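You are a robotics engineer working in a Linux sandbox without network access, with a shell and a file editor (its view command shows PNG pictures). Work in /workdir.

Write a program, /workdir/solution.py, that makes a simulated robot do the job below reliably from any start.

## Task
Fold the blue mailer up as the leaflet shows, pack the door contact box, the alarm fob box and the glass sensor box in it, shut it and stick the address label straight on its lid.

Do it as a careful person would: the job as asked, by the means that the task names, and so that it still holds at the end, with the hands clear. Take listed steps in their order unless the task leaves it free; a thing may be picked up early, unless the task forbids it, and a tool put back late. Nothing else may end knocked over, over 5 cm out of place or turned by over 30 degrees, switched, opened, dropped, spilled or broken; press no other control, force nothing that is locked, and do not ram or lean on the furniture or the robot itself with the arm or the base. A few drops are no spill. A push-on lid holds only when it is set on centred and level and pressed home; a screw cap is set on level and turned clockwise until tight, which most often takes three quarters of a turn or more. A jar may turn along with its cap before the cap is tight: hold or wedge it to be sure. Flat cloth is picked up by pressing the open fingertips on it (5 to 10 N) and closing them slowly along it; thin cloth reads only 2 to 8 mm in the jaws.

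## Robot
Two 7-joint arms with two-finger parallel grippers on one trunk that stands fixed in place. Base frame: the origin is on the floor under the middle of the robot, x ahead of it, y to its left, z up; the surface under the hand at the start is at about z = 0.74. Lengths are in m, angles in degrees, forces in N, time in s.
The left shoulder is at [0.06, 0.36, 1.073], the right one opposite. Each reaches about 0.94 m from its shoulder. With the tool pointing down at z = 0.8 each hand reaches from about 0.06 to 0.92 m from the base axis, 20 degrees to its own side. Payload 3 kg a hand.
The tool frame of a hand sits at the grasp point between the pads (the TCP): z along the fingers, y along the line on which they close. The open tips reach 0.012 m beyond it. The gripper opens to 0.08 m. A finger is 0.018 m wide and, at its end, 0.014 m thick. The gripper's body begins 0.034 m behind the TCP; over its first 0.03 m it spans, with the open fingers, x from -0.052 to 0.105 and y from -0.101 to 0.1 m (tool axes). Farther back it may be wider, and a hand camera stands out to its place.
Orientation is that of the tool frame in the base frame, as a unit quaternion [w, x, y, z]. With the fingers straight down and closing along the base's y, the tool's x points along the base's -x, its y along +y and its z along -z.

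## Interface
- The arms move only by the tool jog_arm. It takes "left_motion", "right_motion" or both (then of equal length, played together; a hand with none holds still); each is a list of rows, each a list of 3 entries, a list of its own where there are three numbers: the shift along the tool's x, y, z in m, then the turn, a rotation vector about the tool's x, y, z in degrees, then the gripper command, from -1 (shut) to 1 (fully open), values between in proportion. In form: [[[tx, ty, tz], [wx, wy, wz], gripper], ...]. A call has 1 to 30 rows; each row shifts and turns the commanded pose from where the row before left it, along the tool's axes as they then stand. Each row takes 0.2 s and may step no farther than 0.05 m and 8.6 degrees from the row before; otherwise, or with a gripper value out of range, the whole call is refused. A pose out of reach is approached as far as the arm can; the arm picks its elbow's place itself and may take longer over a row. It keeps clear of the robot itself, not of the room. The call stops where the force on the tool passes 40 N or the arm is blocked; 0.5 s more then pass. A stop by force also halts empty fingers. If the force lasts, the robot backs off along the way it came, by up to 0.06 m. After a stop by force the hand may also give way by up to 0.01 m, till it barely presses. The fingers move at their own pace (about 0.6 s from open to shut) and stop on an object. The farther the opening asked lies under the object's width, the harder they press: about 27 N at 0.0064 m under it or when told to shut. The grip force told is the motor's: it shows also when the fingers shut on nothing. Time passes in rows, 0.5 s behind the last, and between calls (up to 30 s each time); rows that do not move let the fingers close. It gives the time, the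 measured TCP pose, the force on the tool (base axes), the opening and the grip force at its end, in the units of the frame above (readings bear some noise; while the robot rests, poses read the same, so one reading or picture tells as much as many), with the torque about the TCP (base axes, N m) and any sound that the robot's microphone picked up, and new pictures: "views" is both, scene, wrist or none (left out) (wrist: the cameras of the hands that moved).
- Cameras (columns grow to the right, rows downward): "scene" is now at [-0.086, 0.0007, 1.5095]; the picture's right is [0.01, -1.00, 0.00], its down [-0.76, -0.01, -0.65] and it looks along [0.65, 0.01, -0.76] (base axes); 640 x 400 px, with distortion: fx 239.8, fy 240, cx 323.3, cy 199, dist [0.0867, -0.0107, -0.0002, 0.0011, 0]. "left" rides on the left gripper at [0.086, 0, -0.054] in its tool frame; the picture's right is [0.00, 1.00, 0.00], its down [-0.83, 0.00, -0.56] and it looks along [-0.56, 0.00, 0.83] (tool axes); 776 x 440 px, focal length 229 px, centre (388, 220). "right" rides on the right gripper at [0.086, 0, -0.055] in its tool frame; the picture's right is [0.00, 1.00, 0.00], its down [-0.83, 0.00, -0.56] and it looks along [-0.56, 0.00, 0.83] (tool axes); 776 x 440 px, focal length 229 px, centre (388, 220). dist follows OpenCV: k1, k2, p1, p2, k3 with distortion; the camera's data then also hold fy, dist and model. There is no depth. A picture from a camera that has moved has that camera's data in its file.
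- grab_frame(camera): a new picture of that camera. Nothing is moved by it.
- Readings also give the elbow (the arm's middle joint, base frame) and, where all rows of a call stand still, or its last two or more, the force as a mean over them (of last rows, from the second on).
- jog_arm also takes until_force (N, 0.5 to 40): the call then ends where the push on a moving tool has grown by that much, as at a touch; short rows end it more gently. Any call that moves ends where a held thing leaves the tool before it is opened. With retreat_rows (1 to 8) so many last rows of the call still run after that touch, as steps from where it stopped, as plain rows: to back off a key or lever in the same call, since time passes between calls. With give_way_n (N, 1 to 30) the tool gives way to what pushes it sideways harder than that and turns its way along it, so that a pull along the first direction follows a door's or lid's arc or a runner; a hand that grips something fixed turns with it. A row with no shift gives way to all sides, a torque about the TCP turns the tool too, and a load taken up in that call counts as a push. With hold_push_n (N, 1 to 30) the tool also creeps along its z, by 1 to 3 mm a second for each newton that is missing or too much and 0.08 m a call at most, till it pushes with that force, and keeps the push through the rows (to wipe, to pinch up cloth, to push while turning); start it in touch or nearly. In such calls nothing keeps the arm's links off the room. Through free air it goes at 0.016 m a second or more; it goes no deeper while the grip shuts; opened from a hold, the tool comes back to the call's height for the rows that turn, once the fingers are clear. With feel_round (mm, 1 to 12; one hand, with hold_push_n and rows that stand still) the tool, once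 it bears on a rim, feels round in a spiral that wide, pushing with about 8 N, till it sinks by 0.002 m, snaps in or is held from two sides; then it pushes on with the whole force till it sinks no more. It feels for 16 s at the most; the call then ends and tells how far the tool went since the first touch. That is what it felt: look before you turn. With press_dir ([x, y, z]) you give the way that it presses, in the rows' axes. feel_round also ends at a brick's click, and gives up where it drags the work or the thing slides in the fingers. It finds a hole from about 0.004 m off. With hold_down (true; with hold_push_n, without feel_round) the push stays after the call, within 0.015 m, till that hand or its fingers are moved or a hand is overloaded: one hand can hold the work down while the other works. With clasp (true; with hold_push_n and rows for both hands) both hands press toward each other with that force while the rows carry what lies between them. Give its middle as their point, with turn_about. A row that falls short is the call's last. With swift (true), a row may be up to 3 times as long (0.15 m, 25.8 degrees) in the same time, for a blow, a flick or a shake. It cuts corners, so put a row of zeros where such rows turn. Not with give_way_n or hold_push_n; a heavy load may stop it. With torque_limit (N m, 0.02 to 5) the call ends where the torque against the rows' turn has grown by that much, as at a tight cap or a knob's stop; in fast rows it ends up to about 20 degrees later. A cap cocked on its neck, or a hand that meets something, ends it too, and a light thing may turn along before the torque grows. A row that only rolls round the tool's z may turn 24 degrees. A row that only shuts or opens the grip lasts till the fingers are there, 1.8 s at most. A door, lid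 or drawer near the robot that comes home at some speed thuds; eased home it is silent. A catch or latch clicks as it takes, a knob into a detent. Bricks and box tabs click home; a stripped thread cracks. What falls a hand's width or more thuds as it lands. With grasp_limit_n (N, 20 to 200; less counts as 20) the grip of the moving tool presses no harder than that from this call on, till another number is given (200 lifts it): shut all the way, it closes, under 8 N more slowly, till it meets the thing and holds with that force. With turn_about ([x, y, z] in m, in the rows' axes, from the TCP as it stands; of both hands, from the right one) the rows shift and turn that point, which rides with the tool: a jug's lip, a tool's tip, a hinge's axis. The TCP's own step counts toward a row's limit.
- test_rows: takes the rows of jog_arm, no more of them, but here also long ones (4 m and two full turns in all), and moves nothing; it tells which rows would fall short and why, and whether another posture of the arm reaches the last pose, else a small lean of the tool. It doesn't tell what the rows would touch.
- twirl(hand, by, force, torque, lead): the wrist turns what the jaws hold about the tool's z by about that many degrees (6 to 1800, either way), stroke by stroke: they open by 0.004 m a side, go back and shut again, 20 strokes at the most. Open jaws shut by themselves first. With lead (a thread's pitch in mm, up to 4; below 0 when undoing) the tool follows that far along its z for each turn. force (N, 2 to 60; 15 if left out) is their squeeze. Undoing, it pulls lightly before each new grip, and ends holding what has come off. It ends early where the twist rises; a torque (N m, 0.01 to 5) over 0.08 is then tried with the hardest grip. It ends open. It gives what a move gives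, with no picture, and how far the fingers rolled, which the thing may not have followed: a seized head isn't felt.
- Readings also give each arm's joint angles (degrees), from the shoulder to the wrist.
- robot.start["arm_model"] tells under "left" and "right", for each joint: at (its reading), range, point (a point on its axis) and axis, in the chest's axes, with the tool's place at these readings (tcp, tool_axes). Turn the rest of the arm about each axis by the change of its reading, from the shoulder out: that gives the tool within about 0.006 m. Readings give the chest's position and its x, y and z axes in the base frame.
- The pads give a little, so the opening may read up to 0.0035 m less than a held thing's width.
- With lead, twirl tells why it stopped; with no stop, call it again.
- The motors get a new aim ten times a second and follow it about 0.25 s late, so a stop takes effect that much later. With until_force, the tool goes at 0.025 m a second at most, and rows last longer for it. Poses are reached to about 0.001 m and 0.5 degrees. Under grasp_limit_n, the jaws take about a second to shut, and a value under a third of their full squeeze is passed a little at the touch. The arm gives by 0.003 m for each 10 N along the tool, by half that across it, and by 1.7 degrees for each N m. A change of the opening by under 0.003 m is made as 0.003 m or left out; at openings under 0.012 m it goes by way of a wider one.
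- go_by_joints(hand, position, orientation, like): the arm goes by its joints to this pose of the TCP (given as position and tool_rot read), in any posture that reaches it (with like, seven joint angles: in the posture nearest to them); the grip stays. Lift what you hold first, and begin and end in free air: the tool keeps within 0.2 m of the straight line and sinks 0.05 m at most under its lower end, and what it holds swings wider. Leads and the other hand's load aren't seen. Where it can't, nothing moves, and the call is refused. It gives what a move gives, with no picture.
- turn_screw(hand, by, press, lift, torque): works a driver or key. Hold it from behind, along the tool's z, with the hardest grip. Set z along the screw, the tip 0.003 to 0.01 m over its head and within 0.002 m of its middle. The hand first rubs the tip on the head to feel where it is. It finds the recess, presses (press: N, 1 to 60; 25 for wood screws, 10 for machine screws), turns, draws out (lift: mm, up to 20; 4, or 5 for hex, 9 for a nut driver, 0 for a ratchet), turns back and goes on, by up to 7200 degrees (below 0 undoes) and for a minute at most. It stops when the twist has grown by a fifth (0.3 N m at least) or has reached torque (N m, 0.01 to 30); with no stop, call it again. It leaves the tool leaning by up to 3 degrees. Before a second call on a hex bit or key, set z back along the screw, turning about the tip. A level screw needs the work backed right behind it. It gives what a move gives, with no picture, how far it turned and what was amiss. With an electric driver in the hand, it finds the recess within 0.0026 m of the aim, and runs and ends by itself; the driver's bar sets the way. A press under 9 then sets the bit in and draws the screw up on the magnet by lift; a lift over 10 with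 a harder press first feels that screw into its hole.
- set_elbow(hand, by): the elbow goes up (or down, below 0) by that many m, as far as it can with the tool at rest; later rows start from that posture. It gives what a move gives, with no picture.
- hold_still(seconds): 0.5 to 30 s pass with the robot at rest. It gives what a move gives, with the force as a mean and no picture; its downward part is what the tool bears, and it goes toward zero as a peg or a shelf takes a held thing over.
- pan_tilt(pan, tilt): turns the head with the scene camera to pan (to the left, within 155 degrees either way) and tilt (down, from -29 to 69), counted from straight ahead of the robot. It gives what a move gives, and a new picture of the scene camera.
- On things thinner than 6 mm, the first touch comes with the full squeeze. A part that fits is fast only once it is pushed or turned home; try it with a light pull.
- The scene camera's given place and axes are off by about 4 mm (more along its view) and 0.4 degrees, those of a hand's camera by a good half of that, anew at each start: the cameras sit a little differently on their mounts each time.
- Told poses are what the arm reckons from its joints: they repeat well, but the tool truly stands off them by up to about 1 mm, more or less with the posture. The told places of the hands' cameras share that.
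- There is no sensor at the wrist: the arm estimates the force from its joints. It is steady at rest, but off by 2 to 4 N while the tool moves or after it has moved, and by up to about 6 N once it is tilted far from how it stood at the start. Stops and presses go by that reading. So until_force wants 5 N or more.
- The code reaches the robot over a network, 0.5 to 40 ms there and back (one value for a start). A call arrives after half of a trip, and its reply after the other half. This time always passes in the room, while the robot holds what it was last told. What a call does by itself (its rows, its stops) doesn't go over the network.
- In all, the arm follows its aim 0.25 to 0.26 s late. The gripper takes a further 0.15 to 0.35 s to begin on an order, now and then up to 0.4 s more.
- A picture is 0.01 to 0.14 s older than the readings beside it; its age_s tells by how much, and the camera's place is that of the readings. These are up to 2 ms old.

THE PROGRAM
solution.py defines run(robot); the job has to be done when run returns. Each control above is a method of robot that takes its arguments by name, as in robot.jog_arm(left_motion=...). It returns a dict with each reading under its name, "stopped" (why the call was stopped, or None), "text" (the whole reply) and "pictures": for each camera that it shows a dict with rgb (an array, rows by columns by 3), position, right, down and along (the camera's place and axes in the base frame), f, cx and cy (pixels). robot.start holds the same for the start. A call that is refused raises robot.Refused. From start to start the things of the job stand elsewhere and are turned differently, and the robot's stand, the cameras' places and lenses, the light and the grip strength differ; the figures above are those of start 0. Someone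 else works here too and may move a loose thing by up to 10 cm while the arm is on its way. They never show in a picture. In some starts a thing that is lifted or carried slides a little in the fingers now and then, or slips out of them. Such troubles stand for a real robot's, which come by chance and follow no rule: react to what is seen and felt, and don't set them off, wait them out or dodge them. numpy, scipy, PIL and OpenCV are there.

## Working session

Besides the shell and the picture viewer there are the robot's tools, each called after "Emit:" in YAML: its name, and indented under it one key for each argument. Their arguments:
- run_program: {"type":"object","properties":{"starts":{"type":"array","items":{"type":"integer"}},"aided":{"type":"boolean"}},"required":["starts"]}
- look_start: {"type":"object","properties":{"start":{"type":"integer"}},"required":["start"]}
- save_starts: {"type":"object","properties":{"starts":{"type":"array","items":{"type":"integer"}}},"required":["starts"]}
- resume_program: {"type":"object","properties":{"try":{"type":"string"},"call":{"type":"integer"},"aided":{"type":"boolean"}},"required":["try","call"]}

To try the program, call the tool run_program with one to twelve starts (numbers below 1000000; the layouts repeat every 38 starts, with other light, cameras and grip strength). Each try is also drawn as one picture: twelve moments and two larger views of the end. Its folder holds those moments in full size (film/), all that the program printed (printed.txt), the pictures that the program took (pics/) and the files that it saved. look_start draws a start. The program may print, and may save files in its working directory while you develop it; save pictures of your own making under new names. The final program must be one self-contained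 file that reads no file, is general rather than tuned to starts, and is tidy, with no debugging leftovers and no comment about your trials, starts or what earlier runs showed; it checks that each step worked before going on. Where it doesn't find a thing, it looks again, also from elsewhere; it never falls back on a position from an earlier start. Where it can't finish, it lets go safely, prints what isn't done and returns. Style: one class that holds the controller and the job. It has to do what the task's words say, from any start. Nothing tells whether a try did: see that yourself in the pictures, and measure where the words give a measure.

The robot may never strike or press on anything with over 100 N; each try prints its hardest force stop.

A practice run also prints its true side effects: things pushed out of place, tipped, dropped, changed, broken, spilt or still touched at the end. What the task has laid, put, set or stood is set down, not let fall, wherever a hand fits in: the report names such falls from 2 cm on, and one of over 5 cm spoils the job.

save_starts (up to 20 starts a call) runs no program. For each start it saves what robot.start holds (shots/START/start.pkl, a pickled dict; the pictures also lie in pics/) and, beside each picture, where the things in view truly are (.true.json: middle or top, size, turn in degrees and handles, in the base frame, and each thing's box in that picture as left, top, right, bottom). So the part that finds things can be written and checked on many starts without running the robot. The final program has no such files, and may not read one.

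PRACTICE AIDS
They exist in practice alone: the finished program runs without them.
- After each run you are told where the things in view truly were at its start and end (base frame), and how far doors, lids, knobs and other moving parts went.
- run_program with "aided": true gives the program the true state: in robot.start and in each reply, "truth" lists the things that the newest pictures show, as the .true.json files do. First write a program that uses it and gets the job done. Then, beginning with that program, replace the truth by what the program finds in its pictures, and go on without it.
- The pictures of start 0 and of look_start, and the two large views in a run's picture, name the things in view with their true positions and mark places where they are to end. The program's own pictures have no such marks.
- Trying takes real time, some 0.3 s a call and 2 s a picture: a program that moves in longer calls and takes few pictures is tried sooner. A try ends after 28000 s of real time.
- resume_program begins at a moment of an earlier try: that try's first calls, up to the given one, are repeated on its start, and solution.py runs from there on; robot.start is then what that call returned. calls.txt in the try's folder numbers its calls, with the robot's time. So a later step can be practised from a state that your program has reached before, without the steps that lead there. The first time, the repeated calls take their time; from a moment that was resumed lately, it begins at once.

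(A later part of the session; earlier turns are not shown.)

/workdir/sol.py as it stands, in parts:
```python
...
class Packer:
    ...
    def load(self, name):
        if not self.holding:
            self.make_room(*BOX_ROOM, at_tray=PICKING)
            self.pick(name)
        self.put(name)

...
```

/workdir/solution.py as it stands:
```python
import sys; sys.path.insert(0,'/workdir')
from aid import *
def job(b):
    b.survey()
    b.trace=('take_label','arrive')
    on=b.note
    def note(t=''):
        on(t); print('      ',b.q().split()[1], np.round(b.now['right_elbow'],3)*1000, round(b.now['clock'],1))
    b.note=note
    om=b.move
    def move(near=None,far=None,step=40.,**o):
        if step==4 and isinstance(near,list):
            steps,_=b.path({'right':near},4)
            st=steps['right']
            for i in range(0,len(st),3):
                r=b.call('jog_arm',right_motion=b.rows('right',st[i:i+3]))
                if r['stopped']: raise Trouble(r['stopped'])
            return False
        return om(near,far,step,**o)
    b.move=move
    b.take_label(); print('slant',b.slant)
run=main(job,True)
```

```bash
cd /workdir; cp sol.py solution.py; cat runs/084_start1140/log.txt; python3 - <<'E'
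import pickle,glob
d=pickle.load(open(sorted(glob.glob('shots/*/start.pkl'))[0],'rb'))
for j in d['arm_model']['right']['joints'] if isinstance(d['arm_model']['right'],dict) and 'joints' in d['arm_model']['right'] else [d['arm_model']['right']]: print(j)
E
cat sim.py
```

```text
survey c6 [537 -73 -111] 333 e[-0.8 -0.2 -0.5] tray[-1.3 0.7 0] lab[-3.1 -3.2 -0]
arrive:1257 c10 [] M[-0.8 -0.2 -0.5] r[-0.2 -27.3 162.8] f[0 0 2] w80 l[-382.2 -203 298.9] f[1 5 0] w80
       r[-86,57,89,147,-110,65,12] [ 158. -621. 1242.] 15.9
A addre c11 [587 -363 -118] e[-1.7 -0.6 0.5]
take_label:1261 c12 [] M[-0.8 -0.2 -0.5] A[2 1 75]0 r[-0.1 -15.9 74.3] f[0 -2 1] w47 l[-381.9 -201.6 299] f[1 3 2] w80
       r[-77,61,74,142,-124,63,19] [ 203. -622. 1205.] 19.5
take_label:1262 c13 [] M[-0.8 -0.2 -0.5] A[2 6 88]0 r[-0.3 -10.9 101.9] f[-1 0 -1] w37 l[-381.8 -201.5 298.9] f[0 3 2] w80
       r[-79,60,78,143,-120,63,16] [ 192. -621. 1218.] 22.2
take_label:1263 c14 [] M[-0.8 -0.2 -0.5] A[1 7 88]0 r[0.2 -25.7 91.7] f[-1 0 1] w0 l[-381.9 -201.6 298.9] f[0 3 2] w80
       r[-79,60,77,144,-121,63,18] [ 193. -621. 1217.] 24.4
take_label:1265 c15 [] M[-0.8 -0.2 -0.5] A[1 9 92]17 r[0.3 -23.1 100.5] f[1 -1 0] w0 l[-381.8 -201.5 298.9] f[1 4 1] w80
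       r[-80,60,78,144,-120,64,17] [ 189. -622. 1218.] 25.5
take_label:1265 c16 [] M[-0.8 -0.2 -0.5] A[1 13 97]28 r[-0.2 -18.7 110.3] f[1 0 0] w0
       r[-80,59,80,144,-118,63,16] [ 186. -621. 1223.] 26.6
take_label:1265 c17 [] M[-0.8 -0.2 -0.5] A[1 14 102]35 r[-0 -14.7 120.2] f[0 -2 0] w0 l[-381.8 -201.6 299] f[1 4 1] w80
       r[-81,58,81,144,-117,63,15] [ 182. -621. 1227.] 27.7
take_label:1265 c18 [] M[-0.8 -0.2 -0.5] A[1 15 108]46 r[-0.3 -10.5 131.4] f[0 -1 -1] w0 l[-381.8 -201.5 298.9] f[1 4 1] w80
       r[-82,58,83,144,-115,63,14] [ 179. -620. 1232.] 28.9
take_label:1265 c19 [] M[-0.8 -0.2 -0.5] A[2 15 114]55 r[0 -4.3 141.7] f[0 -1 2] w0
       r[-83,58,84,143,-114,63,12] [ 175. -621. 1232.] 30.0
take_label:1265 c20 [] M[-0.8 -0.2 -0.5] A[2 19 123]59 r[-0.1 0.6 152.1] f[1 0 1] w0
       r[-84,58,85,142,-112,63,11] [ 172. -620. 1235.] 31.1
take_label:1265 c21 [] M[-0.8 -0.2 -0.5] A[1 24 133]59 r[-0.2 5.9 162.3] f[-1 -1 0] w0
       r[-84,58,86,142,-111,63,9] [ 170. -619. 1239.] 32.2
take_label:1265 c22 [] M[-0.8 -0.2 -0.5] A[2 28 140]59 r[0.3 9.8 169.5] f[-1 0 -1] w0
       r[-84,57,87,141,-110,63,8] [ 168. -619. 1241.] 33.2
take_label:1266 c23 [] M[-0.8 -0.2 -0.5] A[-69 27 140]59 r[-70 9.4 169.4] f[1 -1 0] w0 l[-381.7 -201.7 299.3] f[1 3 0] w80
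       r[-70,58,85,134,-108,67,12] [ 228. -589. 1234.] 34.9
slant 0
door[-330 -173 13]-26/0 alar[-402 -141 12]-23/0 glas[-473 -111 13]-20/0 addr[188 187 140]-8/59
end 24 35
{'at': [19.39, -2.61, 4.56, 127.07, 0.15, 55.48, 23.93], 'range': [[-164.0, 164.0], [-99.0, 99.0], [-164.0, 164.0], [6.0, 174.0], [-164.0, 164.0], [-33.0, 179.0], [-209.0, 119.0]], 'point': [[0.06, -0.36, 0.0], [0.06, -0.36, 0.0], [0.0464, -0.3648, 0.3157], [0.1218, -0.3313, 0.3194], [0.454, -0.1844, 0.1701], [0.454, -0.1844, 0.1701], [0.5346, -0.1489, 0.0632]], 'axis': [[0.0, 0.0, 1.0], [-0.332, 0.9433, 0.0], [-0.0429, -0.0151, 0.999], [-0.4059, 0.9139, -0.0036], [0.7543, 0.3327, -0.566], [-0.4046, 0.9145, -0.0015], [0.0014, -0.001, -1.0]], 'slides': [False, False, False, False, False, False, False], 'tcp': [0.5347, -0.149, -0.0368], 'tool_axes': [[-1.0, 0.0012, -0.0014], [0.0012, 1.0, -0.001], [0.0014, -0.001, -1.0]]}
"""Kinematic dry run of the program: joint margins, arm-arm distance, hand against feeder / tray."""
import pickle,inspect,sys,arm,model,lay,lib
from sol import *
import sol
from aid import SH
np.set_printoptions(suppress=True,precision=0,linewidth=200)
STEPS=('survey','carry','raise_front','take_wing','raise_back','fold_ear','upright','roll_side','pick','put','fold_wing','bend_flap','tuck','press_lid','take_label','stick_label','label')
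def surf(w):
    return np.concatenate([model._surf(vec(*c),vec(*e),R)[::7] for n,(c,e,R) in model.parts(w).items()]+[vec(*itertools.product(*zip(-vec(*e),vec(*e))))@R.T+c for c,e,R in model.parts(w).values()])
SURF={w:surf(w) for w in (0,20,40,60,80)}
def seg(a,b,c,d):
    t=np.linspace(0,1,8)[:,None]; return np.linalg.norm((a+(b-a)*t)[:,None]-(c+(d-c)*t)[None],axis=2).min()
class Bot:
    class Refused(Exception): pass
    def __init__(s):
        s.start=pickle.load(open('/workdir/shots/37/start.pkl','rb')); s.q={h:vec(*s.start[h+'_joint angles']) for h in HANDS}; s.w={h:80. for h in HANDS}
        s.aim={h:arm.fk(h,s.q[h])[:2] for h in HANDS}; s.t=0; s.rec=[]; s.start=s.reply(); s.err={h:0 for h in HANDS}
    def reply(s):
        r={'text':'','stopped':None,'clock':s.t}
        for h in HANDS:
            p,R=s.aim[h]; r.update({h+'_position':p,h+'_tool_rot':lib.mq(R),h+'_width':s.w[h]/1000,h+'_contact_force':[0,0,0],h+'_joint angles':s.q[h]})
        return r
    def tag(s):
        f=sys._getframe(); names=[]
        while f: 
            if f.f_code.co_filename.endswith('sol.py'): names.append((f.f_code.co_name,f.f_lineno,f.f_locals.get('wall')))
            f=f.f_back
        st=next((n+(w[0] if isinstance(w,str) else '') for n,_,w in names if n in STEPS),'look')
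        sub=next(((n,l) for n,l,_ in names if n not in('call','feel','bear','move','go','leave','grip','withdraw','push')),('',0))
        return st,sub
    def jog_arm(s,left_motion=None,right_motion=None,**o):
        M={h:m for h,m in zip(HANDS,(left_motion,right_motion)) if m}; tag=s.tag()
        for i in range(len(next(iter(M.values())))):
            for h,m in M.items():
                t,w,g=m[i]; p,R=s.aim[h]; n=1+int(max(np.linalg.norm(t)/.02,np.linalg.norm(w)/4))
                assert np.linalg.norm(t)<.0501 and np.linalg.norm(w)<8.6
                for k in range(1,n+1):
                    P,Q=p+R@vec(*t)*k/n,R@turn(w,k/n); s.q[h],e,_=arm.ik(h,P,Q,s.q[h],2 if k==n else 1)
                if e>1: s.q[h],e,_=arm.ik(h,P,Q,s.q[h],25)
                s.aim[h]=(P,Q); s.w[h]=(g+1)*40; s.err[h]=e
            s.t+=.2; s.rec.append((tag,s.b.side,s.b.mailer.copy(),{h:(s.aim[h],s.w[h],s.q[h],s.err[h]) for h in HANDS},list(M),{**s.b.angles,**s.b.locked}))
        s.t+=.5; r=s.reply()
        if tag[1][0] in('latch','press') and tag[0]=='roll_side': r['text']='heard click'
        return r
    def go_by_joints(s,hand,position,orientation,like):
        q=vec(*like); p0,R0,*_=arm.fk(hand,q); p,R=vec(*position),lib.qm(orientation); rv=cv2.Rodrigues(R0.T@R)[0].ravel()
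        for k in np.linspace(0,1,12)[1:]: q,e,_=arm.ik(hand,p0+(p-p0)*k,R0@cv2.Rodrigues(rv*k)[0],q,2)
        for k in range(40): q,e,_=arm.ik(hand,p,R,q,2,{**arm.PAR,'k':.2,'rest':vec(*like)})
        s.err[hand]=e
        s.q[hand]=q; s.aim[hand]=(p,R); s.t+=2; return s.reply()
    def hold_still(s,seconds): s.t+=seconds; return s.reply()
EDGE=pickle.load(open('/workdir/edges.pkl','rb'))
def layout(n):
    T=lay.things(n); P=lambda n:vec(T[n]['centre'][0]*1000,T[n]['centre'][1]*1000,T[n]['yaw'])
    L={k:P(k) for k in T if 'centre' in T[k] and 'yaw' in T[k]}; lab=L.get('address label',vec(530,-400,-90)); L['address label']=lab
    L.setdefault('yellow pick tray',L['alarm fob box'])
    L['edge']=EDGE[n]
    L['feeder']=vec(*placed(lab,(0,38,0))[:2],lab[2]); return L
sol.locate=lambda v,t,f,g,*a:g
class Dry(Packer):
    def __init__(s,L):
        s.L=L; r=Bot(); r.b=s; super().__init__(r); s.packed=set(); s.labelled=False; s.carries=[]
    def survey(s):
        s.frame=vec(500,0,SQUARE); s.move(s.at((170,0,310),ACROSS,80),s.at((-170,0,310),ACROSS,80))
        s.frame=s.mailer=s.L['blue mailer']; s.tray=s.L['yellow pick tray']; s.feeder=s.L['feeder']
        reach=placed(s.mailer,np.concatenate(mailer_faces({})))[:,0]; s.free_span=s.L['edge'],reach.max(); s.park(*HANDS)
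    def look(s,expected=None):
        s.park(*s.free_hands); s.angles.update({s.named(k):v for k,v in (expected or {}).items()}); s.frame=s.mailer
    def carry(s,goal): s.carries.append(goal[:2]); super().carry(goal)
    def find(s,hand,name,tint,faces,guess,reach,turns,cell,views=()):
        if not views: s.go(hand,(placed((*guess[:2],0),(0,0,310)),rz(SQUARE)@ACROSS,80))
        if 'label' in name: return s.L['address label']
        p=s.L[name[4:]].copy(); p[2]=(p[2]-90-guess[2]+90)%180-90+guess[2]; return p
    def view(s,hand): return {'white':np.zeros((9,9),np.float32),'position':vec(0,0,0),'axes':np.eye(3),'f':1,'centre':vec(0,0)}
    def width(s,h): return max(s.now[h+'_width']*1000,3)
    def check_grip(s,n): pass
    def crowding(s,n,v): return 0
    def put(s,n): super().put(n); s.packed.add(n)
    def is_packed(s,n): return n in s.packed
    def stick_label(s): super().stick_label(); s.labelled=True
    def is_labelled(s): return s.labelled
    def move(s,near=None,far=None,step=40.,**o):
        if 'until_force' in o and sys._getframe(1).f_code.co_name=='peel':
            super().move(s.by(s.near,0,0,-4) if o['until_force']==5 else near[0]); return True
        return super().move(near,far,step,**o)
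def body(h,q):
    p,R,P,A=arm.fk(h,q); return [(P[3],P[4],.062),(P[4],P[6],.055),(P[6],p-R[:,2]*.1,.05),(p-R[:,2]*.066-R[:,1]*.075,p-R[:,2]*.066+R[:,1]*.075,.036),(p-R[:,2]*.066,p-R[:,2]*.066+R[:,0]*.095,.025),(p-R[:,2]*.04,p,.02)]
def report(b,show=None):
    out={}
    for k,(tag,side,m,H,moved,ang) in enumerate(b.robot.rec):
        def put(kind,v,info=''):
            key=(tag[0]+'+-'[side<0],kind)
            if key not in out or v<out[key][0]: out[key]=(v,info,tag[1])
        for h in moved:
            (p,R),w,q,e=H[h]; mg=np.minimum(q-arm.RG[:,0],arm.RG[:,1]-q)
            if k: put('v'+h[0],-np.abs(q-b.robot.rec[k-1][3][h][2]).max()*(tag==b.robot.rec[k-1][0] and tag[1][0]!='park'))
            put('m'+h[0],mg.min()-e*(e>1),f'@{mg.argmin()+1}'+(str(q) if show else ''))
            if p[2]<.74+.22 and k%2==0:
                pts=p*1000+SURF[int(round(w/20))*20]@R.T; z=pts[:,2]-740
                if (z<84).any() and tag[0]!='take_label': put('feeder',min(distance_to(pts[z<84],b.feeder,a) for a in ((-60,60,-59,59),(-30,30,-83,0))),h[0])
                hi=16 if len(ang)>17 and 'flap' in ang or tag[0]=='fold_wing' else 27
                if (z<hi).any() and tag[0]!='pick': put('tray',distance_to(pts[z<hi],b.tray,(-75,75,-125,125)),h[0])
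                if tag[0] not in('pick','take_label'): put('far',b.free_span[1]-np.r_[0,pts[z<230,0]].max(),h[0])
        if k%3==0 and np.linalg.norm(H['left'][0][0]-H['right'][0][0])<.4:
            A,B=[body(h,H[h][2]) for h in HANDS]
            d=min((1000*(seg(a[0],a[1],c[0],c[1])-a[2]-c[2]),i,j) for i,a in enumerate(A) for j,c in enumerate(B)); put('arms',d[0],f'{d[1]}{d[2]}')
    return out
LIM={'vl':-30,'vr':-30,'ml':-1,'mr':-1,'feeder':12,'tray':8,'arms':25,'far':-15}
def dry(n,L=None,job=None,show=None,lim=LIM):
    b=Dry(L or layout(n)); o=''
    try: (job or (lambda b:(b.survey(),b.fold(),b.pack(),b.shut(),b.label())))(b)
    except Trouble as e: o='TROUBLE '+str(e)
    R=report(b,show)
    return f"{n} {b.L['blue mailer']} {' '.join(map(str,b.carries))} {b.robot.t:.0f}s {o} | "+'; '.join(f"{k[0]} {k[1]} {v[0]:.0f}_{v[1]}:{v[2][1]}" for k,v in R.items() if v[0]<lim[k[1]]),b
def one(n): return dry(n)[0]
if __name__=='__main__':
    from multiprocessing import Pool
    for o in Pool(2).imap(one,[int(a) for a in sys.argv[1:]] or range(38)): print(o.replace('.','').replace('[ ','[').replace('  ',' '),flush=True)
```

```bash
cd /workdir; cat > solution.py <<'E'
def run(robot):
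    s=robot.start
    print(s['text'][:1500])
    for c in ('right','scene','left'): robot.grab_frame(camera=c)
E
```

```text
(no output)
```

Emit:
resume_program:
  try: "083_start1140"
  call: 445
  aided: true

```text
start 1140: the program ran to its end; ended at 1073 s after 3 calls; force stops 1, the hardest at 110 N; side effects: post label is still touched; picture: runs/085_start1140/film.png
truly, at the start (base frame, m): blue mailer middle [0.537, -0.074, 0.741], turned -111.0 degrees; door contact box middle [0.494, 0.296, 0.753], turned -47.0 degrees; blue mailer inside top [0.54, -0.076, 0.743], turned -111.0 degrees; alarm fob box middle [0.549, 0.352, 0.752], turned -44.0 degrees; glass sensor box middle [0.603, 0.407, 0.753], turned -41.0 degrees; address label middle [0.587, -0.365, 0.815], turned -119.0 degrees; yellow pick tray middle [0.549, 0.352, 0.746], turned -44.0 degrees; label feeder middle [0.62, -0.383, 0.777], turned -119.0 degrees; blue mailer right back ear middle [0.581, -0.217, 0.741], turned to 0.0 degrees (shut 90.0, open 0.0); blue mailer right lid wing middle [0.671, -0.244, 0.741], turned to 0.0 degrees (shut 90.0, open 0.0); blue mailer back wall middle [0.625, -0.109, 0.741], turned to -0.0 degrees (shut 90.0, open 0.0); blue mailer lid middle [0.711, -0.143, 0.741], turned to -0.0 degrees (shut 90.0, open 0.0); blue mailer right outer wall middle [0.489, -0.194, 0.741], turned to -0.0 degrees (shut 90.0, open 0.0); blue mailer left inner wall middle [0.612, 0.118, 0.741], turned to 0.0 degrees (shut 90.0, open 0.0); blue mailer right wall top middle [0.475, -0.23, 0.741], turned to 0.0 degrees (shut 90.0, open 0.0); blue mailer right inner wall middle [0.461, -0.266, 0.741], turned to 0.0 degrees (shut 90.0, open 0.0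)
truly, at the end (base frame, m): address label middle [0.593, -0.366, 0.827], turned -117.0 degrees; label feeder middle [0.628, -0.388, 0.777], turned -126.0 degrees; blue mailer left wall top middle [0.464, 0.127, 0.813], turned to 88.0 degrees (shut 90.0, open 0.0); blue mailer left lid wing middle [0.465, 0.119, 0.784], turned to 89.7 degrees (shut 90.0, open 0.0); blue mailer left outer wall middle [0.464, 0.13, 0.777], turned to 89.6 degrees (shut 90.0, open 0.0); blue mailer left inner wall middle [0.464, 0.123, 0.778], turned to 91.4 degrees (shut 90.0, open 0.0); blue mailer lid middle [0.463, 0.037, 0.81], turned to 91.3 degrees (shut 90.0, open 0.0); blue mailer right wall top middle [0.462, -0.053, 0.813], turned to 79.4 degrees (shut 90.0, open 0.0); blue mailer right outer wall middle [0.462, -0.057, 0.777], turned to 89.7 degrees (shut 90.0, open 0.0); blue mailer back wall middle [0.521, 0.036, 0.777], turned to 91.0 degrees (shut 90.0, open 0.0); blue mailer front wall middle [0.403, 0.038, 0.777], turned to 89.4 degrees (shut 90.0, open 0.0); blue mailer right inner wall middle [0.462, -0.05, 0.779], turned to 99.9 degrees (shut 90.0, open 0.0); yellow pick tray middle [0.549, 0.352, 0.746], turned -44.0 degrees
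truly, parts that move: blue mailer right back ear turns from 90 (shut) to 0 (open) degrees: 0 at the start, -26.3 to 154.6 on the way, 89.5 at the end; blue mailer right lid wing turns from 90 (shut) to 0 (open) degrees: 0 at the start, 0 to 160.2 on the way, 89.9 at the end; blue mailer back wall turns from 90 (shut) to 0 (open) degrees: -0 at the start, -0 to 91 on the way, 91 at the end; blue mailer lid turns from 90 (shut) to 0 (open) degrees: -0 at the start, -67.7 to 91.3 on the way, 91.3 at the end; blue mailer right outer wall turns from 90 (shut) to 0 (open) degrees: -0 at the start, -1.3 to 90.4 on the way, 89.7 at the end; blue mailer left inner wall turns from 90 (shut) to 0 (open) degrees: 0 at the start, 0 to 126.5 on the way, 91.4 at the end; blue mailer right wall top turns from 90 (shut) to 0 (open) degrees: 0 at the start, -0.2 to 91.3 on the way, 79.4 at the end; blue mailer right inner wall turns from 90 (shut) to 0 (open) degrees: 0 at the start, 0 to 132.7 on the way, 99.9 at the end
clock: 1072.5
left_position: [0.4644, 0.1901, 1.0515]
left_tool_rot: [0.151, 0.692, 0.69, -0.151]
left_contact_force: [2.4, -2.4, -2.4]
left_mean force: [2.32, -2.37, -2.39]
left_ft_torque: [0.29, 0.03, -0.39]
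left_width: 0.0778
left_grip_force: 0.1
left_joint angles: [39.0, -22.0, -22.6, 146.6, 20.5, 48.2, -85.7]
left_elbow: [0.043, 0.415, 1.3939]
right_position: [0.5611, -0.3475, 0.8427]
right_tool_rot: [0.156, -0.488, 0.819, -0.259]
right_contact_force: [0.5, 0.6, -0.6]
right_mean force: [0.6, 0.7, -0.87]
right_ft_torque: [0.08, 0.16, 0.02]
right_width: 0.0123
right_grip_force: 0.0
right_joint angles: [-78.6, 59.4, 76.9, 144.0, -120.6, 63.1, 17.9]
right_elbow: [0.1949, -0.6202, 1.2179]
right joints allow a turn about the tool's z of: [120.0, -240.0]
chest position: [0.0, 0.0, 1.0731]
chest axes: [[1.0, 0.0, 0.0], [0.0, 1.0, 0.0], [0.0, 0.0, 1.0]]
head pan, tilt: [3.2, 49.9]
stops so far: 1, the hardest at 110 N
```

```bash
cd /workdir; cp sol.py solution.py; ls runs/085_start1140/pics; cat runs/085_start1140/printed.txt | tail -12
```

```text
502_right.json
502_right.png
503_scene.json
503_scene.png
504_left.json
504_left.png
right_contact_force: [0.5, 0.6, -0.6]
right_mean force: [0.6, 0.7, -0.87]
right_ft_torque: [0.08, 0.16, 0.02]
right_width: 0.0123
right_grip_force: 0.0
right_joint angles: [-78.6, 59.4, 76.9, 144.0, -120.6, 63.1, 17.9]
right_elbow: [0.1949, -0.6202, 1.2179]
right joints allow a turn about the tool's z of: [120.0, -240.0]
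chest position: [0.0, 0.0, 1.0731]
chest axes: [[1.0, 0.0, 0.0], [0.0, 1.0, 0.0], [0.0, 0.0, 1.0]]
head pan, tilt: [3.2, 49.9]
stops so far: 1, the hardest at 110 N
```

View /workdir/runs/085_start1140/film.png

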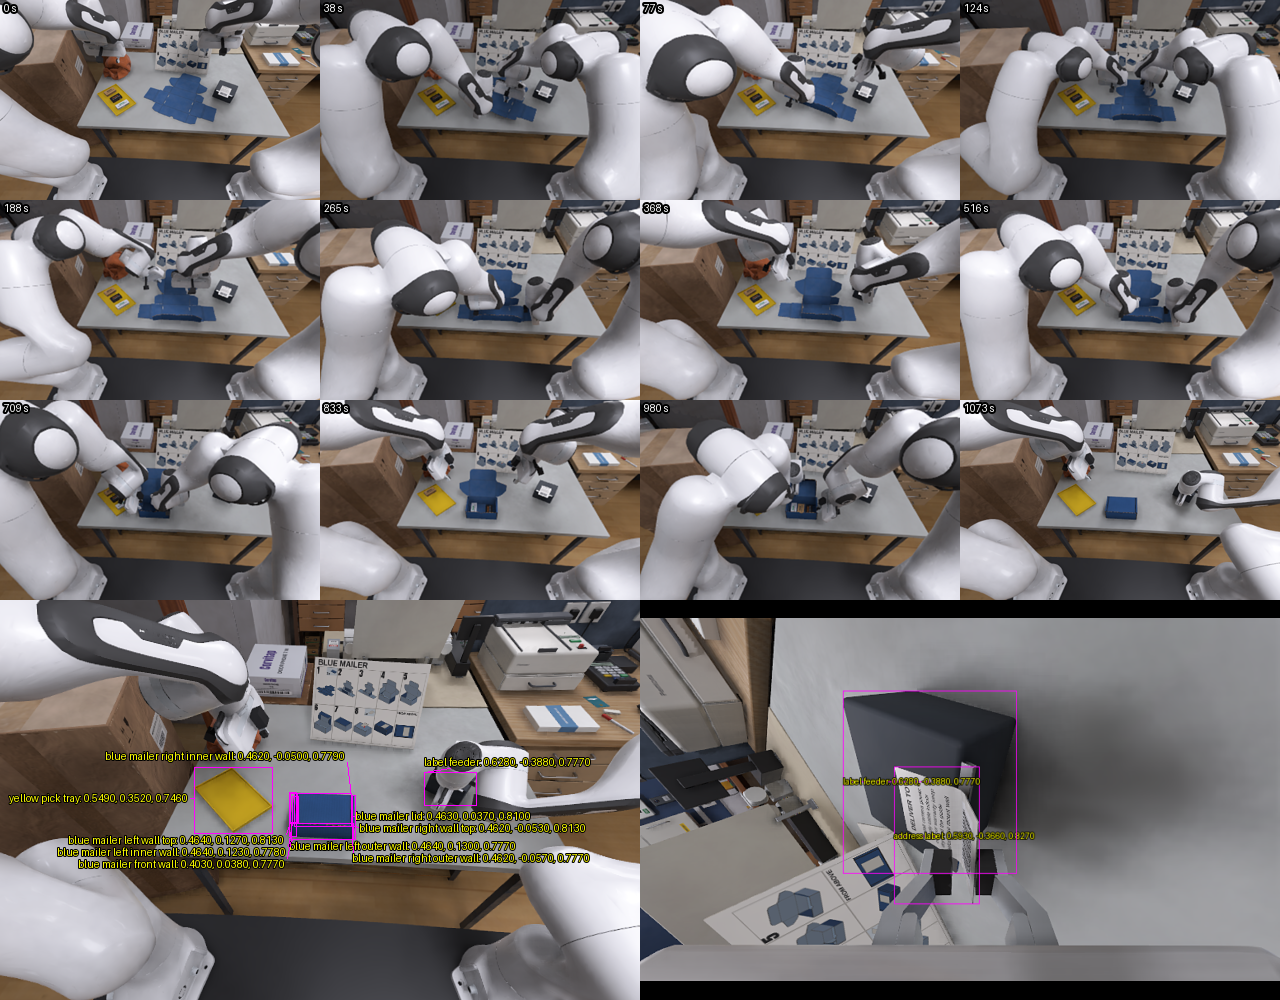

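View /workdir/runs/085_start1140/pics/502_right.png

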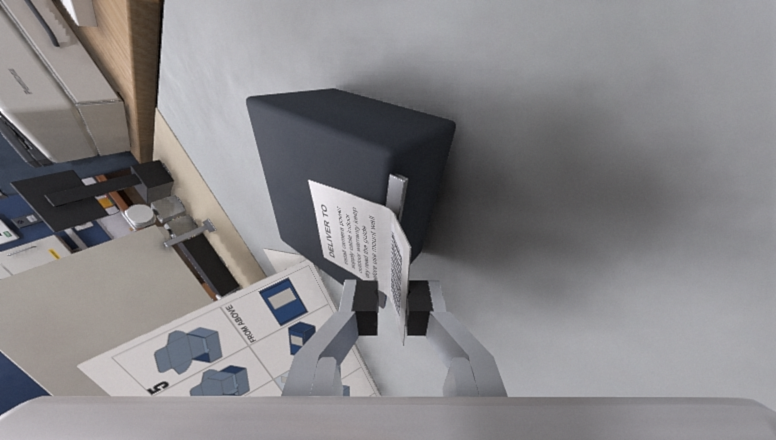

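```bash
cd /workdir; sed -n '800,1100p' sol.py; ls -la --time-style=full-iso runs/085_start1140 | head; grep -l "take_label\|stick the label" runs/0[5-8]*/log.txt runs/0[5-8]*/printed.txt 2>/dev/null | wc -l; grep -h "stick the label" runs/0[4-8]*/log.txt runs/0[4-8]*/printed.txt 2>/dev/null | sort | uniq -c
```

```text
            self.feel(self.near, holding(0))
            self.grip(self.near, 0)
            if not 1 < self.width(self.near) < 6:
                raise Trouble("the front wall is not between the fingers")
            way = []
            for share in np.linspace(0, 1, 9):
                self.frame = start + (goal - start) * np.minimum(vec(2, 2, 1) * share, 1)
                way.append(holding(2, 0))
            self.move(way + [holding(0, 0)], step=12)
            self.mailer = goal
            self.grip(self.near, 30)
            self.move([holding(45, 30), self.at(wall + above, ALONG, 40, TCP)])
            self.park(*HANDS)
        finally:
            self.side = side

    def fold(self):
        def ease(side):
            self.side = side
            return min(self.stretch(self.near, self.at((55, -95, 42), rx(32) @ ACROSS)) - 400,
                       805 - self.stretch(self.far, self.at((-45, 18, 3), rx(-35) @ ACROSS))) - 40 * tried.count(side)

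        def from_easier_side():
            self.side = max((1, -1), key=ease)
            tried.append(self.side)
            self.raise_front()

        tried = []
        self.crease(from_easier_side, 72, {"front": 86, "front ear+": -10, "front ear-": -10})
        self.side = -1
        self.crease(self.raise_back, 65, {"back": 82, "lid": -18, "wing+": -4, "wing-": -4, "back ear+": -15, "back ear-": -15},
                    LID_ROOM)
        for self.side, room, wall in ((-1, LEFT_ROOM, 72), (1, RIGHT_ROOM, 88)):
            self.crease(lambda: self.fold_ear("back"), 78, {"back ear+": 88, "back": wall}, room)
            self.crease(lambda: self.fold_ear("front"), 78, {"front ear+": 88, "front": wall}, room)
            self.crease(lambda: self.upright("front"), 76, {"front": 84})
            self.crease(lambda: self.upright("back"), 76, {"back": 84})
            finished = {"outer+": 90, "top+": 80, "inner+": 100, "front ear+": 90, "back ear+": 90, "front": 88, "back": 88}
            self.crease(self.roll_side, 82, finished, room)
            self.locked.update({self.named(name): angle for name, angle in finished.items()})
            self.angles = {name: angle for name, angle in self.angles.items() if name not in self.locked}

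    def peel(self, edge, inward, rot, radius, start=(20, 0, 130)):
        """Lifts a flat panel by the friction of a finger's back on its edge."""
        hand, edge, inward = self.near, vec(*edge, 0), vec(*inward, 0)
        toe = (0, 14 * np.sign(rot[:, 1] @ inward), 12)
        self.move([self.at(edge - 5 * inward + above, rot, 0, toe) for above in (start, (0, 0, 40), (0, 0, 4))])
        self.move(self.by(hand, 0, 0, -9), step=0.5, until_force=5)
        if not self.move([self.by(hand, *(length * inward + (0, 0, 0.5))) for length in (1, 14)], step=1, until_force=6):
            raise Trouble("the finger has missed the edge of the card")
        arc = [1.5 * (inward * sin(a) + (0, 0, cos(a))) for a in np.arange(0, 52, np.degrees(1.5 / radius))]
        self.push(hand, 11, inward, [vec(0, 0, 0)] * 5 + arc[:25])
        self.push(hand, 9, inward, arc[25:])

    def raise_front(self):
        x = 55

        def behind(angle):
            reach = np.interp(angle, [50, 135], [56, 48])
            lean = np.interp(angle, [15, 50, 130, 160], [20, 32, 32, 25])
            return self.at(on_panel({"front": angle}, "front", x, -59 - reach), rx(lean) @ ACROSS, 0, (-9, 0, 12))

        self.pin("base", 25, [(-130, 30, 170), (-45, 18, 100), (-45, 18, 14)], rx(-35) @ ACROSS, 0)
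        if self.angle("front") < 14:
            self.peel((x, -129), (0, 1), ALONG, 70, (80, 0, 90))
            self.leave(self.near, 0, -35, 0)
        else:
            self.move(self.at((x + 40, -160, 130), ACROSS, 0))
        self.move([self.at((x, -160, 50), rx(20) @ ACROSS), self.at((x, -145, 14), rx(20) @ ACROSS, 0, (-9, 0, 12))]
                  + [behind(a) for a in sweep(10, 140, 4)])
        self.move([behind(a) for a in sweep(140, 156, 4)], step=2)
        self.wait(3)
        self.move([behind(a) for a in sweep(156, 70, 6)] + [self.at((x + 40, -130, 110), ACROSS)])
        self.unpin()

    def wing_grip(self, back, lid, wing, gap=0):
        """The near hand on its wing, the fingers slanting 20 degrees toward the back wall."""
        return self.on({"back": back, "lid": lid, "wing+": wing}, "wing+", (132, 211, 1.5), rz(20) @ ry(90) @ ACROSS, gap, TCP)

    def swing(self, *stations):
        """Leads the wing through these angles of back wall, lid and wing."""
        self.move([self.wing_grip(*angles) for start, end in zip(stations, stations[1:])
                   for angles in np.linspace(start, end, 2 + int(np.abs(vec(*end) - start).max() / 3))[1:]])

    def take_wing(self):
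        """Pinches the wing, which is first lifted if the lid lies flat. Gives the angles that it is held at."""
        back, lid = self.angle("back"), self.angle("lid")
        if back + lid > 22:
            held = back, lid, np.interp(back + lid, [22, 55], [50, 0])
            position, rot, gap = self.wing_grip(*held, 80)
            self.move([(position - depth * rot[:, 2], rot, gap) for depth in (80, 0)])
        else:
            held = 0, 0, 60
            self.pin("lid", 25, [(-100, 199, 140), (-62, 199, 70), (-62, 199, 11)], ry(-15) @ ALONG_FAR, 0)
            if self.angle("wing+") < 17:
                self.peel((144.5, 199), (-1, 0), ACROSS, 62)
                self.leave(self.near, 35, 0, 0)
            else:
                self.move(self.at((175, 199, 130), ACROSS))
            rot, pad = ry(-60) @ rz(20) @ ry(90) @ ACROSS, (0, -40, 12)
            under = [self.at(on_panel({"wing+": a}, "wing+", 82 + r, 207), rot, 80, pad)
                     for a, r in zip(np.linspace(17, 60, 12), np.linspace(54, 39, 12))]
            self.move([self.at((165, 207, 40), rot, 80, pad), self.at((152, 207, 14), rot, 80, pad)] + under)
        self.move(self.wing_grip(*held, 12), step=5)
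        self.grip(self.near, 0)
        if not 1 < self.width(self.near) < 6:
            raise Trouble("the wing is not between the fingers")
        return held

    def pin_side(self):
        """Pins the mailer on the far side: the end of the flat side wall, or the top of the finished one."""
        if self.named("outer-") in self.locked:
            self.pin("wall", 26, [(-140, -24, 130), (-91, -24, 80)], ry(-26) @ ALONG_FAR, 32, (9, 0, 12))
        else:
            self.pin("side", 20, [(-225, -13, 200), (-225, -13, 11)], ry(12) @ ALONG_FAR, 50)

    def raise_back(self):
        """Swings the lid up by its wing, and with it the back wall."""
        held = self.take_wing()
        if held[0] < 25:
            self.pin("base", 25, [(-60, 10, 170), (-20, 5, 100), (-20, 5, 14)], rx(-14) @ ACROSS, 0)
            self.swing(held, (30, 0, 48), (55, 0, 35), (30, 0, 40))
            held = 30, 0, 40
        self.pin_side()
        # The lid is bent back before the ears drag on the side walls, so that its crease does not resist as well.
        self.swing(held, (85, 0, 5), (122, -52, -12), (133, -66, -12))
        for back in range(136, 152, 3):
            held = back, np.interp(back, [133, 157], [-66, -50]), -15
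            self.move(self.wing_grip(*held), step=2)
            if np.linalg.norm(self.force(self.near)) > 30:
                break
        self.wait(3)
        self.swing(held, (110, -25, -25), (95, 0, -25), (86, -18, -8))
        self.grip(self.near, 40)
        self.withdraw(self.near, 70)

    def ear_finger(self, wall, angle):
        """The near hand with one finger against the outside of an ear."""
        if wall == "front":
            rot = ry(np.interp(angle, [75, 130], [22, 0])) @ ACROSS
            y, gap, tip, half = -59 - np.interp(angle, [75, 130], [14, 30]), 0, TIP, (9, 14, 0)
            upright = np.interp(angle, [60, 100, 160], [92, 86, 76])
        else:
            swing = np.interp(angle, [12, 95], [1, 0])
            rot = ry(39 * swing) @ rx(np.interp(angle, [12, 95, 160], [0, 12, 16])) @ rz(90 * swing) @ ACROSS
            gap = np.interp(angle, [20, 85], [80, 18])
            y, tip, half = 59 + 38, (0, -gap / 2 - 7, 12), (9, 7, 0)
            upright = np.interp(angle, [100, 160], [82, 68])
        angles = {wall: self.locked.get(wall, upright), wall + " ear+": angle}
        outward = -folded(angles, wall + " ear+")[0][:, 2]
        reach = np.interp(angle, [0, 90], [46, 42])
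        return self.at(on_panel(angles, wall + " ear+", 90 + reach, y, -np.abs(outward @ rot) @ half), rot, gap, tip)

    def fold_ear(self, wall):
        self.pin_side()
        ear = self.angle(wall + " ear+")
        first, last = max(ear - 30, 0), (152 if self.locked else 160) - 3 * (wall == "front")
        position, rot, gap = self.ear_finger(wall, first)
        beyond = 15 + 55 * sin(max(-ear, 0)) + 66 * max(cos(self.angle(wall)), 0)
        position += self.axes[:, 1] * (beyond if wall == "back" else -beyond)
        outside = [(self.at((240, 30, 200), ACROSS)[0], rot, gap)] if wall == "back" else []
        self.move(outside + [(position - depth * rot[:, 2], rot, gap) for depth in (70, 0)])
        self.move([self.ear_finger(wall, a) for a in [first, *sweep(first, last, 6)]])
        self.wait(2)
        self.move([self.ear_finger(wall, a) for a in sweep(last, 90, 8)])
        self.move([self.by(self.near, 12, -5, 0), self.by(self.near, 12, -20, 60)])

    def upright(self, wall):
        """Stands a wall up again by pressing on the top edge of its ear."""
        def finger(angle, above):
            angles = {wall: angle, wall + " ear+": self.angle(wall + " ear+")}
            edge = on_panel(angles, wall + " ear+", 124, -126 if wall == "front" else 126, 1.5)
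            return self.at(edge + (0, 0, above), rx(0 if wall == "front" else 15) @ ACROSS, 0)

        self.pin_side()
        first = self.angle(wall)
        self.move([finger(first, above) for above in (100, 25, 5)])
        self.move([finger(a, -1) for a in sweep(first, 92, 2)], until_force=6)
        self.leave(self.near, 0, 0, 25)

    def roll_side(self):
        """Rolls the side wall up and over the ears."""
        def toe(x, z, lean, gap=0):
            return self.at((x, 0, z), ry(lean) @ ACROSS, gap, (0, gap / 2 + 14, 12))

        def straddle(outer, reach, lean, gap):
            return self.at(on_panel({"outer+": outer}, "outer+", 93.2 + reach, 0), ry(lean) @ ACROSS, gap, (0, -gap / 2, 12))

        self.pin_side()
        if self.angle("outer+") > 25:
            self.move([toe(200, 170, 35, 45), toe(175, 84, 35, 45)])
        else:
            if self.angle("outer+") + self.angle("top+") + self.angle("inner+") > 14:
                self.move([toe(262, 130, 26), toe(255, 9, 26), toe(226, 11, 26), toe(205, 45, 26)])
            else:
                self.peel((241, 0), (-1, 0), ACROSS, 75)
                x, _, z = self.where(self.near, (0, 14, 12))
                self.move(toe(x, z - 1, 26), step=3)
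            self.move([toe(182, 56, 26), toe(165, 50, 24), toe(171, 22, 17)], step=4)
            self.move([toe(93.2 + 80 * cos(a), 1.5 + 80 * sin(a), 17) for a in sweep(15, 72, 3)])
        self.bear(12)  # so lightly that the mailer can slide to the middle of the closing fingers
        self.move([toe(110, 84, 35, 45), straddle(60, 57, 48, 58), straddle(75, 54, 42, 62), straddle(88, 50, 30, 62),
                   straddle(88, 46, 22, 56), straddle(88, 42, 15, 48), straddle(89, 34, 5, 32), straddle(90, 31, 0, 18)], step=4)
        self.latch()
        self.grip(self.near, 30)
        self.move(self.at((89.8, 0, 100), ACROSS))

    def latch(self):
        """Straddling the rolled wall, creases its top with the palm, then squeezes it and presses the tabs home."""
        def press(x, first, gap):
            self.move(self.at((x, 0, 27), ACROSS, first), step=0.6)
            for z in range(25, 12, -1):
                self.move([self.at((x, 0, z), ACROSS, gap)] * 2, step=0.6)
                if self.clicks >= clicks + 2 or np.linalg.norm(self.force(self.near)) > 33.5:
                    break
            self.wait(2)
            self.move([self.at((x, 0, 31), ACROSS, gap)] * 2)

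        clicks = self.clicks
        self.move([self.at((89.8, 0, 33), ACROSS, 8)] * 5)
        for _ in range(3):
            self.move([self.at((83.5, 0, 33), ACROSS, 24)] * 4)
            press(83.5, 24, 33)
            self.move([self.at((89.8, 0, 31), ACROSS, 8.5)] * 6, step=2)
            press(89.8, 8.5, 8.5)
            if self.clicks > clicks:
                return
        raise Trouble("the tabs do not click into their slots")

    # ------------------------------------------------------------------ packing

    def approach(self, name, tint, faces, guess, reach, turns, arrive):
        """Finds a thing and lets the near hand arrive over it; a close look from there must confirm the place."""
        pose = self.find(self.near, name, tint, faces, guess, reach, turns, 2.5)
        for _ in range(TRIES):
            self.frame = before = pose
            arrive()
            view = self.view(self.near)
            self.frame = pose = self.find(self.near, name, tint, faces, before, 110, 40, 2.5, [view])
            if np.linalg.norm((pose - before)[:2]) < 15 and self.aim[self.near][0][2] < TABLE + 280:
                return view
        raise Trouble(name + " does not stay in sight")

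    def pack(self):
        self.side = -1
        self.unpin()
        self.look()
        for name in GOODS:
            self.achieve("pack the " + name, lambda: self.is_packed(name), lambda: self.load(name))

    def covered(self, tint, height):
        """How many square mm of a level plane between the mailer's walls are seen in a tint, print on white aside."""
        def like(view):
            return tinted(view, tint) * np.prod([1 - tinted(view, other) for other in ("blue", "white") if other != tint], 0)

        grid = placed(self.mailer, np.stack(np.meshgrid(np.arange(-78, 79, 2), np.arange(-50, 51, 2), height), -1)[:, :, 0])
        return max(4 * sample(like(view), project(view, grid)).sum() for view in self.views)

    def is_packed(self, name):
        width, length, height, tint, _ = GOODS[name]
        return name in self.picked and not self.holding and self.covered(tint, 3 + height) > 0.45 * width * length

    def load(self, name):
        if not self.holding:
            self.make_room(*BOX_ROOM, at_tray=PICKING)
            self.pick(name)
        self.put(name)

    def check_grip(self, name):
        if abs(self.width(self.near) - GOODS[name][0] + 1.5) > 4:
            self.holding = None
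            raise Trouble(f"the {name} is not in the hand")

    def crowding(self, name, view):
        """How far a box should slide along X to leave room for a finger between it and those that are packed later."""
        names, half, shift = list(GOODS), GOODS[name][0] / 2, 0
        for other in names[names.index(name) + 1:]:
            pose = locate([view], GOODS[other][3], in_tray(other), self.frame, 110, 40, 2.5)
            if pose is not None:
                gap = distance_to(placed(pose, border(*GOODS[other][:2])), self.frame, (-half, half, -18, 6))
                if gap > -3:
                    shift += max(32 - gap, 0) * np.sign(self.axes[:2, 0] @ (self.frame - pose)[:2])
        return shift

    def pick(self, name):
        """Takes a box by the upper half of its long sides. If another one is in the way, it is first slid clear."""
        width, _, height, tint, _ = GOODS[name]
        for _ in range(TRIES):
            view = self.approach("the " + name, tint, in_tray(name), vec(*self.tray[:2], SQUARE - 20), 200, 90,
                                 lambda: self.move(self.at((0, 40, 120), ACROSS, 80)))
            shift = self.crowding(name, view)
            if abs(shift) < 6:
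                break
            self.move([self.at((0, 0, z), ACROSS, 0) for z in (80, 40)])
            self.feel(self.near, self.at((0, 0, TRAY_FLOOR + height + 3), ACROSS))
            self.push(self.near, 7, (0, 0, -1), [(0, 0, 0)] * 8 + [(shift / 16, 0, 0)] * 16)
            self.leave(self.near, 0, 0, 90)
        self.move([self.at((0, -6, z), ACROSS, width + 20) for z in (60, 32)])
        self.feel(self.near, self.at((0, -6, 13), ACROSS))
        self.grip(self.near, 0, grasp_limit_n=20)
        self.holding, self.taken_at = self.near, self.aim[self.near]
total 1604
drwxr-xr-x   4 agent agent    4096 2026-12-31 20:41:46.994747680 +0000 .
drwxr-xr-x 165 agent agent    4096 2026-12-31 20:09:02.726664831 +0000 ..
-rw-r--r--   1 agent agent    9113 1970-01-01 00:00:00.000000000 +0000 calls.txt
drwxr-xr-x   2 agent agent    4096 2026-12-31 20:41:46.962747679 +0000 film
-rw-r--r--   1 agent agent 1602979 1970-01-01 00:00:00.000000000 +0000 film.png
drwxr-xr-x   2 agent agent    4096 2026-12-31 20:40:57.250938104 +0000 pics
-rw-r--r--   1 agent agent     928 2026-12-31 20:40:54.666745473 +0000 printed.txt
-rw-r--r--   1 agent agent     128 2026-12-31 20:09:02.731992244 +0000 solution.py
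31
      1     self.achieve("stick the label on", self.is_labelled, self.stick_label)
      7 Could not stick the label on at this try: a pose is out of reach
      1 Could not stick the label on at this try: stopped in row 3 (left hand): the force on the tool passed its limit at 40 N (the readings are from after the stop); the commanded pose is now the measured one
      3 Could not stick the label on at this try: stopped in row 5 (right hand): the arm was blocked (arm near the robot's body); the commanded pose is now the measured one
      1 Could not stick the label on at this try: stopped in row 6 (left hand): the force on the tool passed its limit at 44 N (the readings are from after the stop); the commanded pose is now the measured one
      1 Could not stick the label on at this try: stopped in row 7 (right hand): the force on the tool passed its limit at 110 N (the readings are from after the stop); the commanded pose is now the measured one
      1 Could not stick the label on at this try: stopped in row 9 (right hand): the arm was blocked (arm near the robot's body); the commanded pose is now the measured one
     17 Could not stick the label on at this try: the label is not in sight
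      2 Stopped: could not stick the label on. Not done: label the lid
      1 TROUBLE could not stick the label on [101, 5, 1119, 690]
      1 TROUBLE could not stick the label on [101, 5, 1148, 710]
      2 TROUBLE could not stick the label on [106, 7, 1189, 728]
      1 TROUBLE could not stick the label on [107, 7, 1220, 749]
```

```bash
cd /workdir; python3 - <<'E'
import pickle,glob,numpy as np,collections
n=0; seq=collections.Counter()
for p in sorted(glob.glob('runs/0[6-8]*/joints.pkl')):
    f=open(p,'rb'); R=[]
    while True:
        try: r=pickle.load(f)
        except EOFError: break
        if r[1] and r[1][0][0]=='take_label': R.append(r)
    if R:
        n+=1
        key=tuple((len(r[3].get('right_motion',[])),(r[6] or '')[:60]) for r in R)
        seq[key]+=1
        m=max(np.linalg.norm(r[7]['right']) for r in R)
        if m>6: print(p,m)
print(n)
for k,v in seq.most_common(12): print(v,k)
E
for s in 1141 1142 1143 1144 1145 1146 1147 1158 1160 1162 1166; do awk '/go_by_joints/{n=NR} {t[NR]=$2; c[NR]=$4} END{for(k=NR;k>1;k--) if(c[k]=="go_by_joints" && c[k+1]=="jog_arm" && c[k+2]=="grab_frame" && c[k-1]=="grab_frame"){for(i=k+1;i<k+9;i++) printf "%s %.1f  ", substr(c[i],1,1), t[i]-t[i-1]; print ""; break}}' runs/083_start$s/calls.txt; done
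```

```text
runs/072_start93/joints.pkl 6.095900261651268
29
26 ((15, ''), (11, ''), (8, ''), (23, ''), (6, ''))
1 ((15, ''), (15, ''))
1 ((15, ''),)
1 ((15, ''), (11, ''), (8, ''), (3, ''), (3, ''), (3, ''), (3, ''), (3, ''), (3, ''), (3, ''), (2, ''), (6, ''))
j 1.9  g 0.0  j 3.6  j 3.2  j 2.1  j 5.2  j 1.7  g 0.0  
j 2.0  g 0.0  j 3.6  j 3.3  j 2.1  j 5.2  j 1.7  g 0.1  
j 2.0  g 0.0  j 3.6  j 2.7  j 2.1  j 5.1  j 1.7  g 0.0  
j 1.9  g 0.0  j 3.6  j 3.2  j 2.1  j 5.1  j 1.7  g 0.0  
j 1.9  g 0.0  j 3.6  j 2.8  j 2.1  j 5.1  j 1.7  g 0.1  
j 1.9  g 0.0  j 3.6  j 3.3  j 2.1  j 5.1  j 1.8  g 0.0  
j 2.1  g 0.1  j 3.6  j 2.7  j 2.2  j 5.1  j 1.8  g 0.0  
j 1.9  g 0.0  j 3.6  j 3.2  j 2.1  j 5.1  j 1.8  g 0.0  
j 1.9  g 0.1  j 3.6  j 3.3  j 2.1  j 5.1  j 1.8  g 0.0  
j 3.5  g 0.0  j 3.6  j 3.4  j 2.1  j 5.1  j 1.8  g 0.0  
j 2.1  g 0.1  j 3.6  j 2.7  j 2.1  j 5.2  j 1.7  g 0.0  
```

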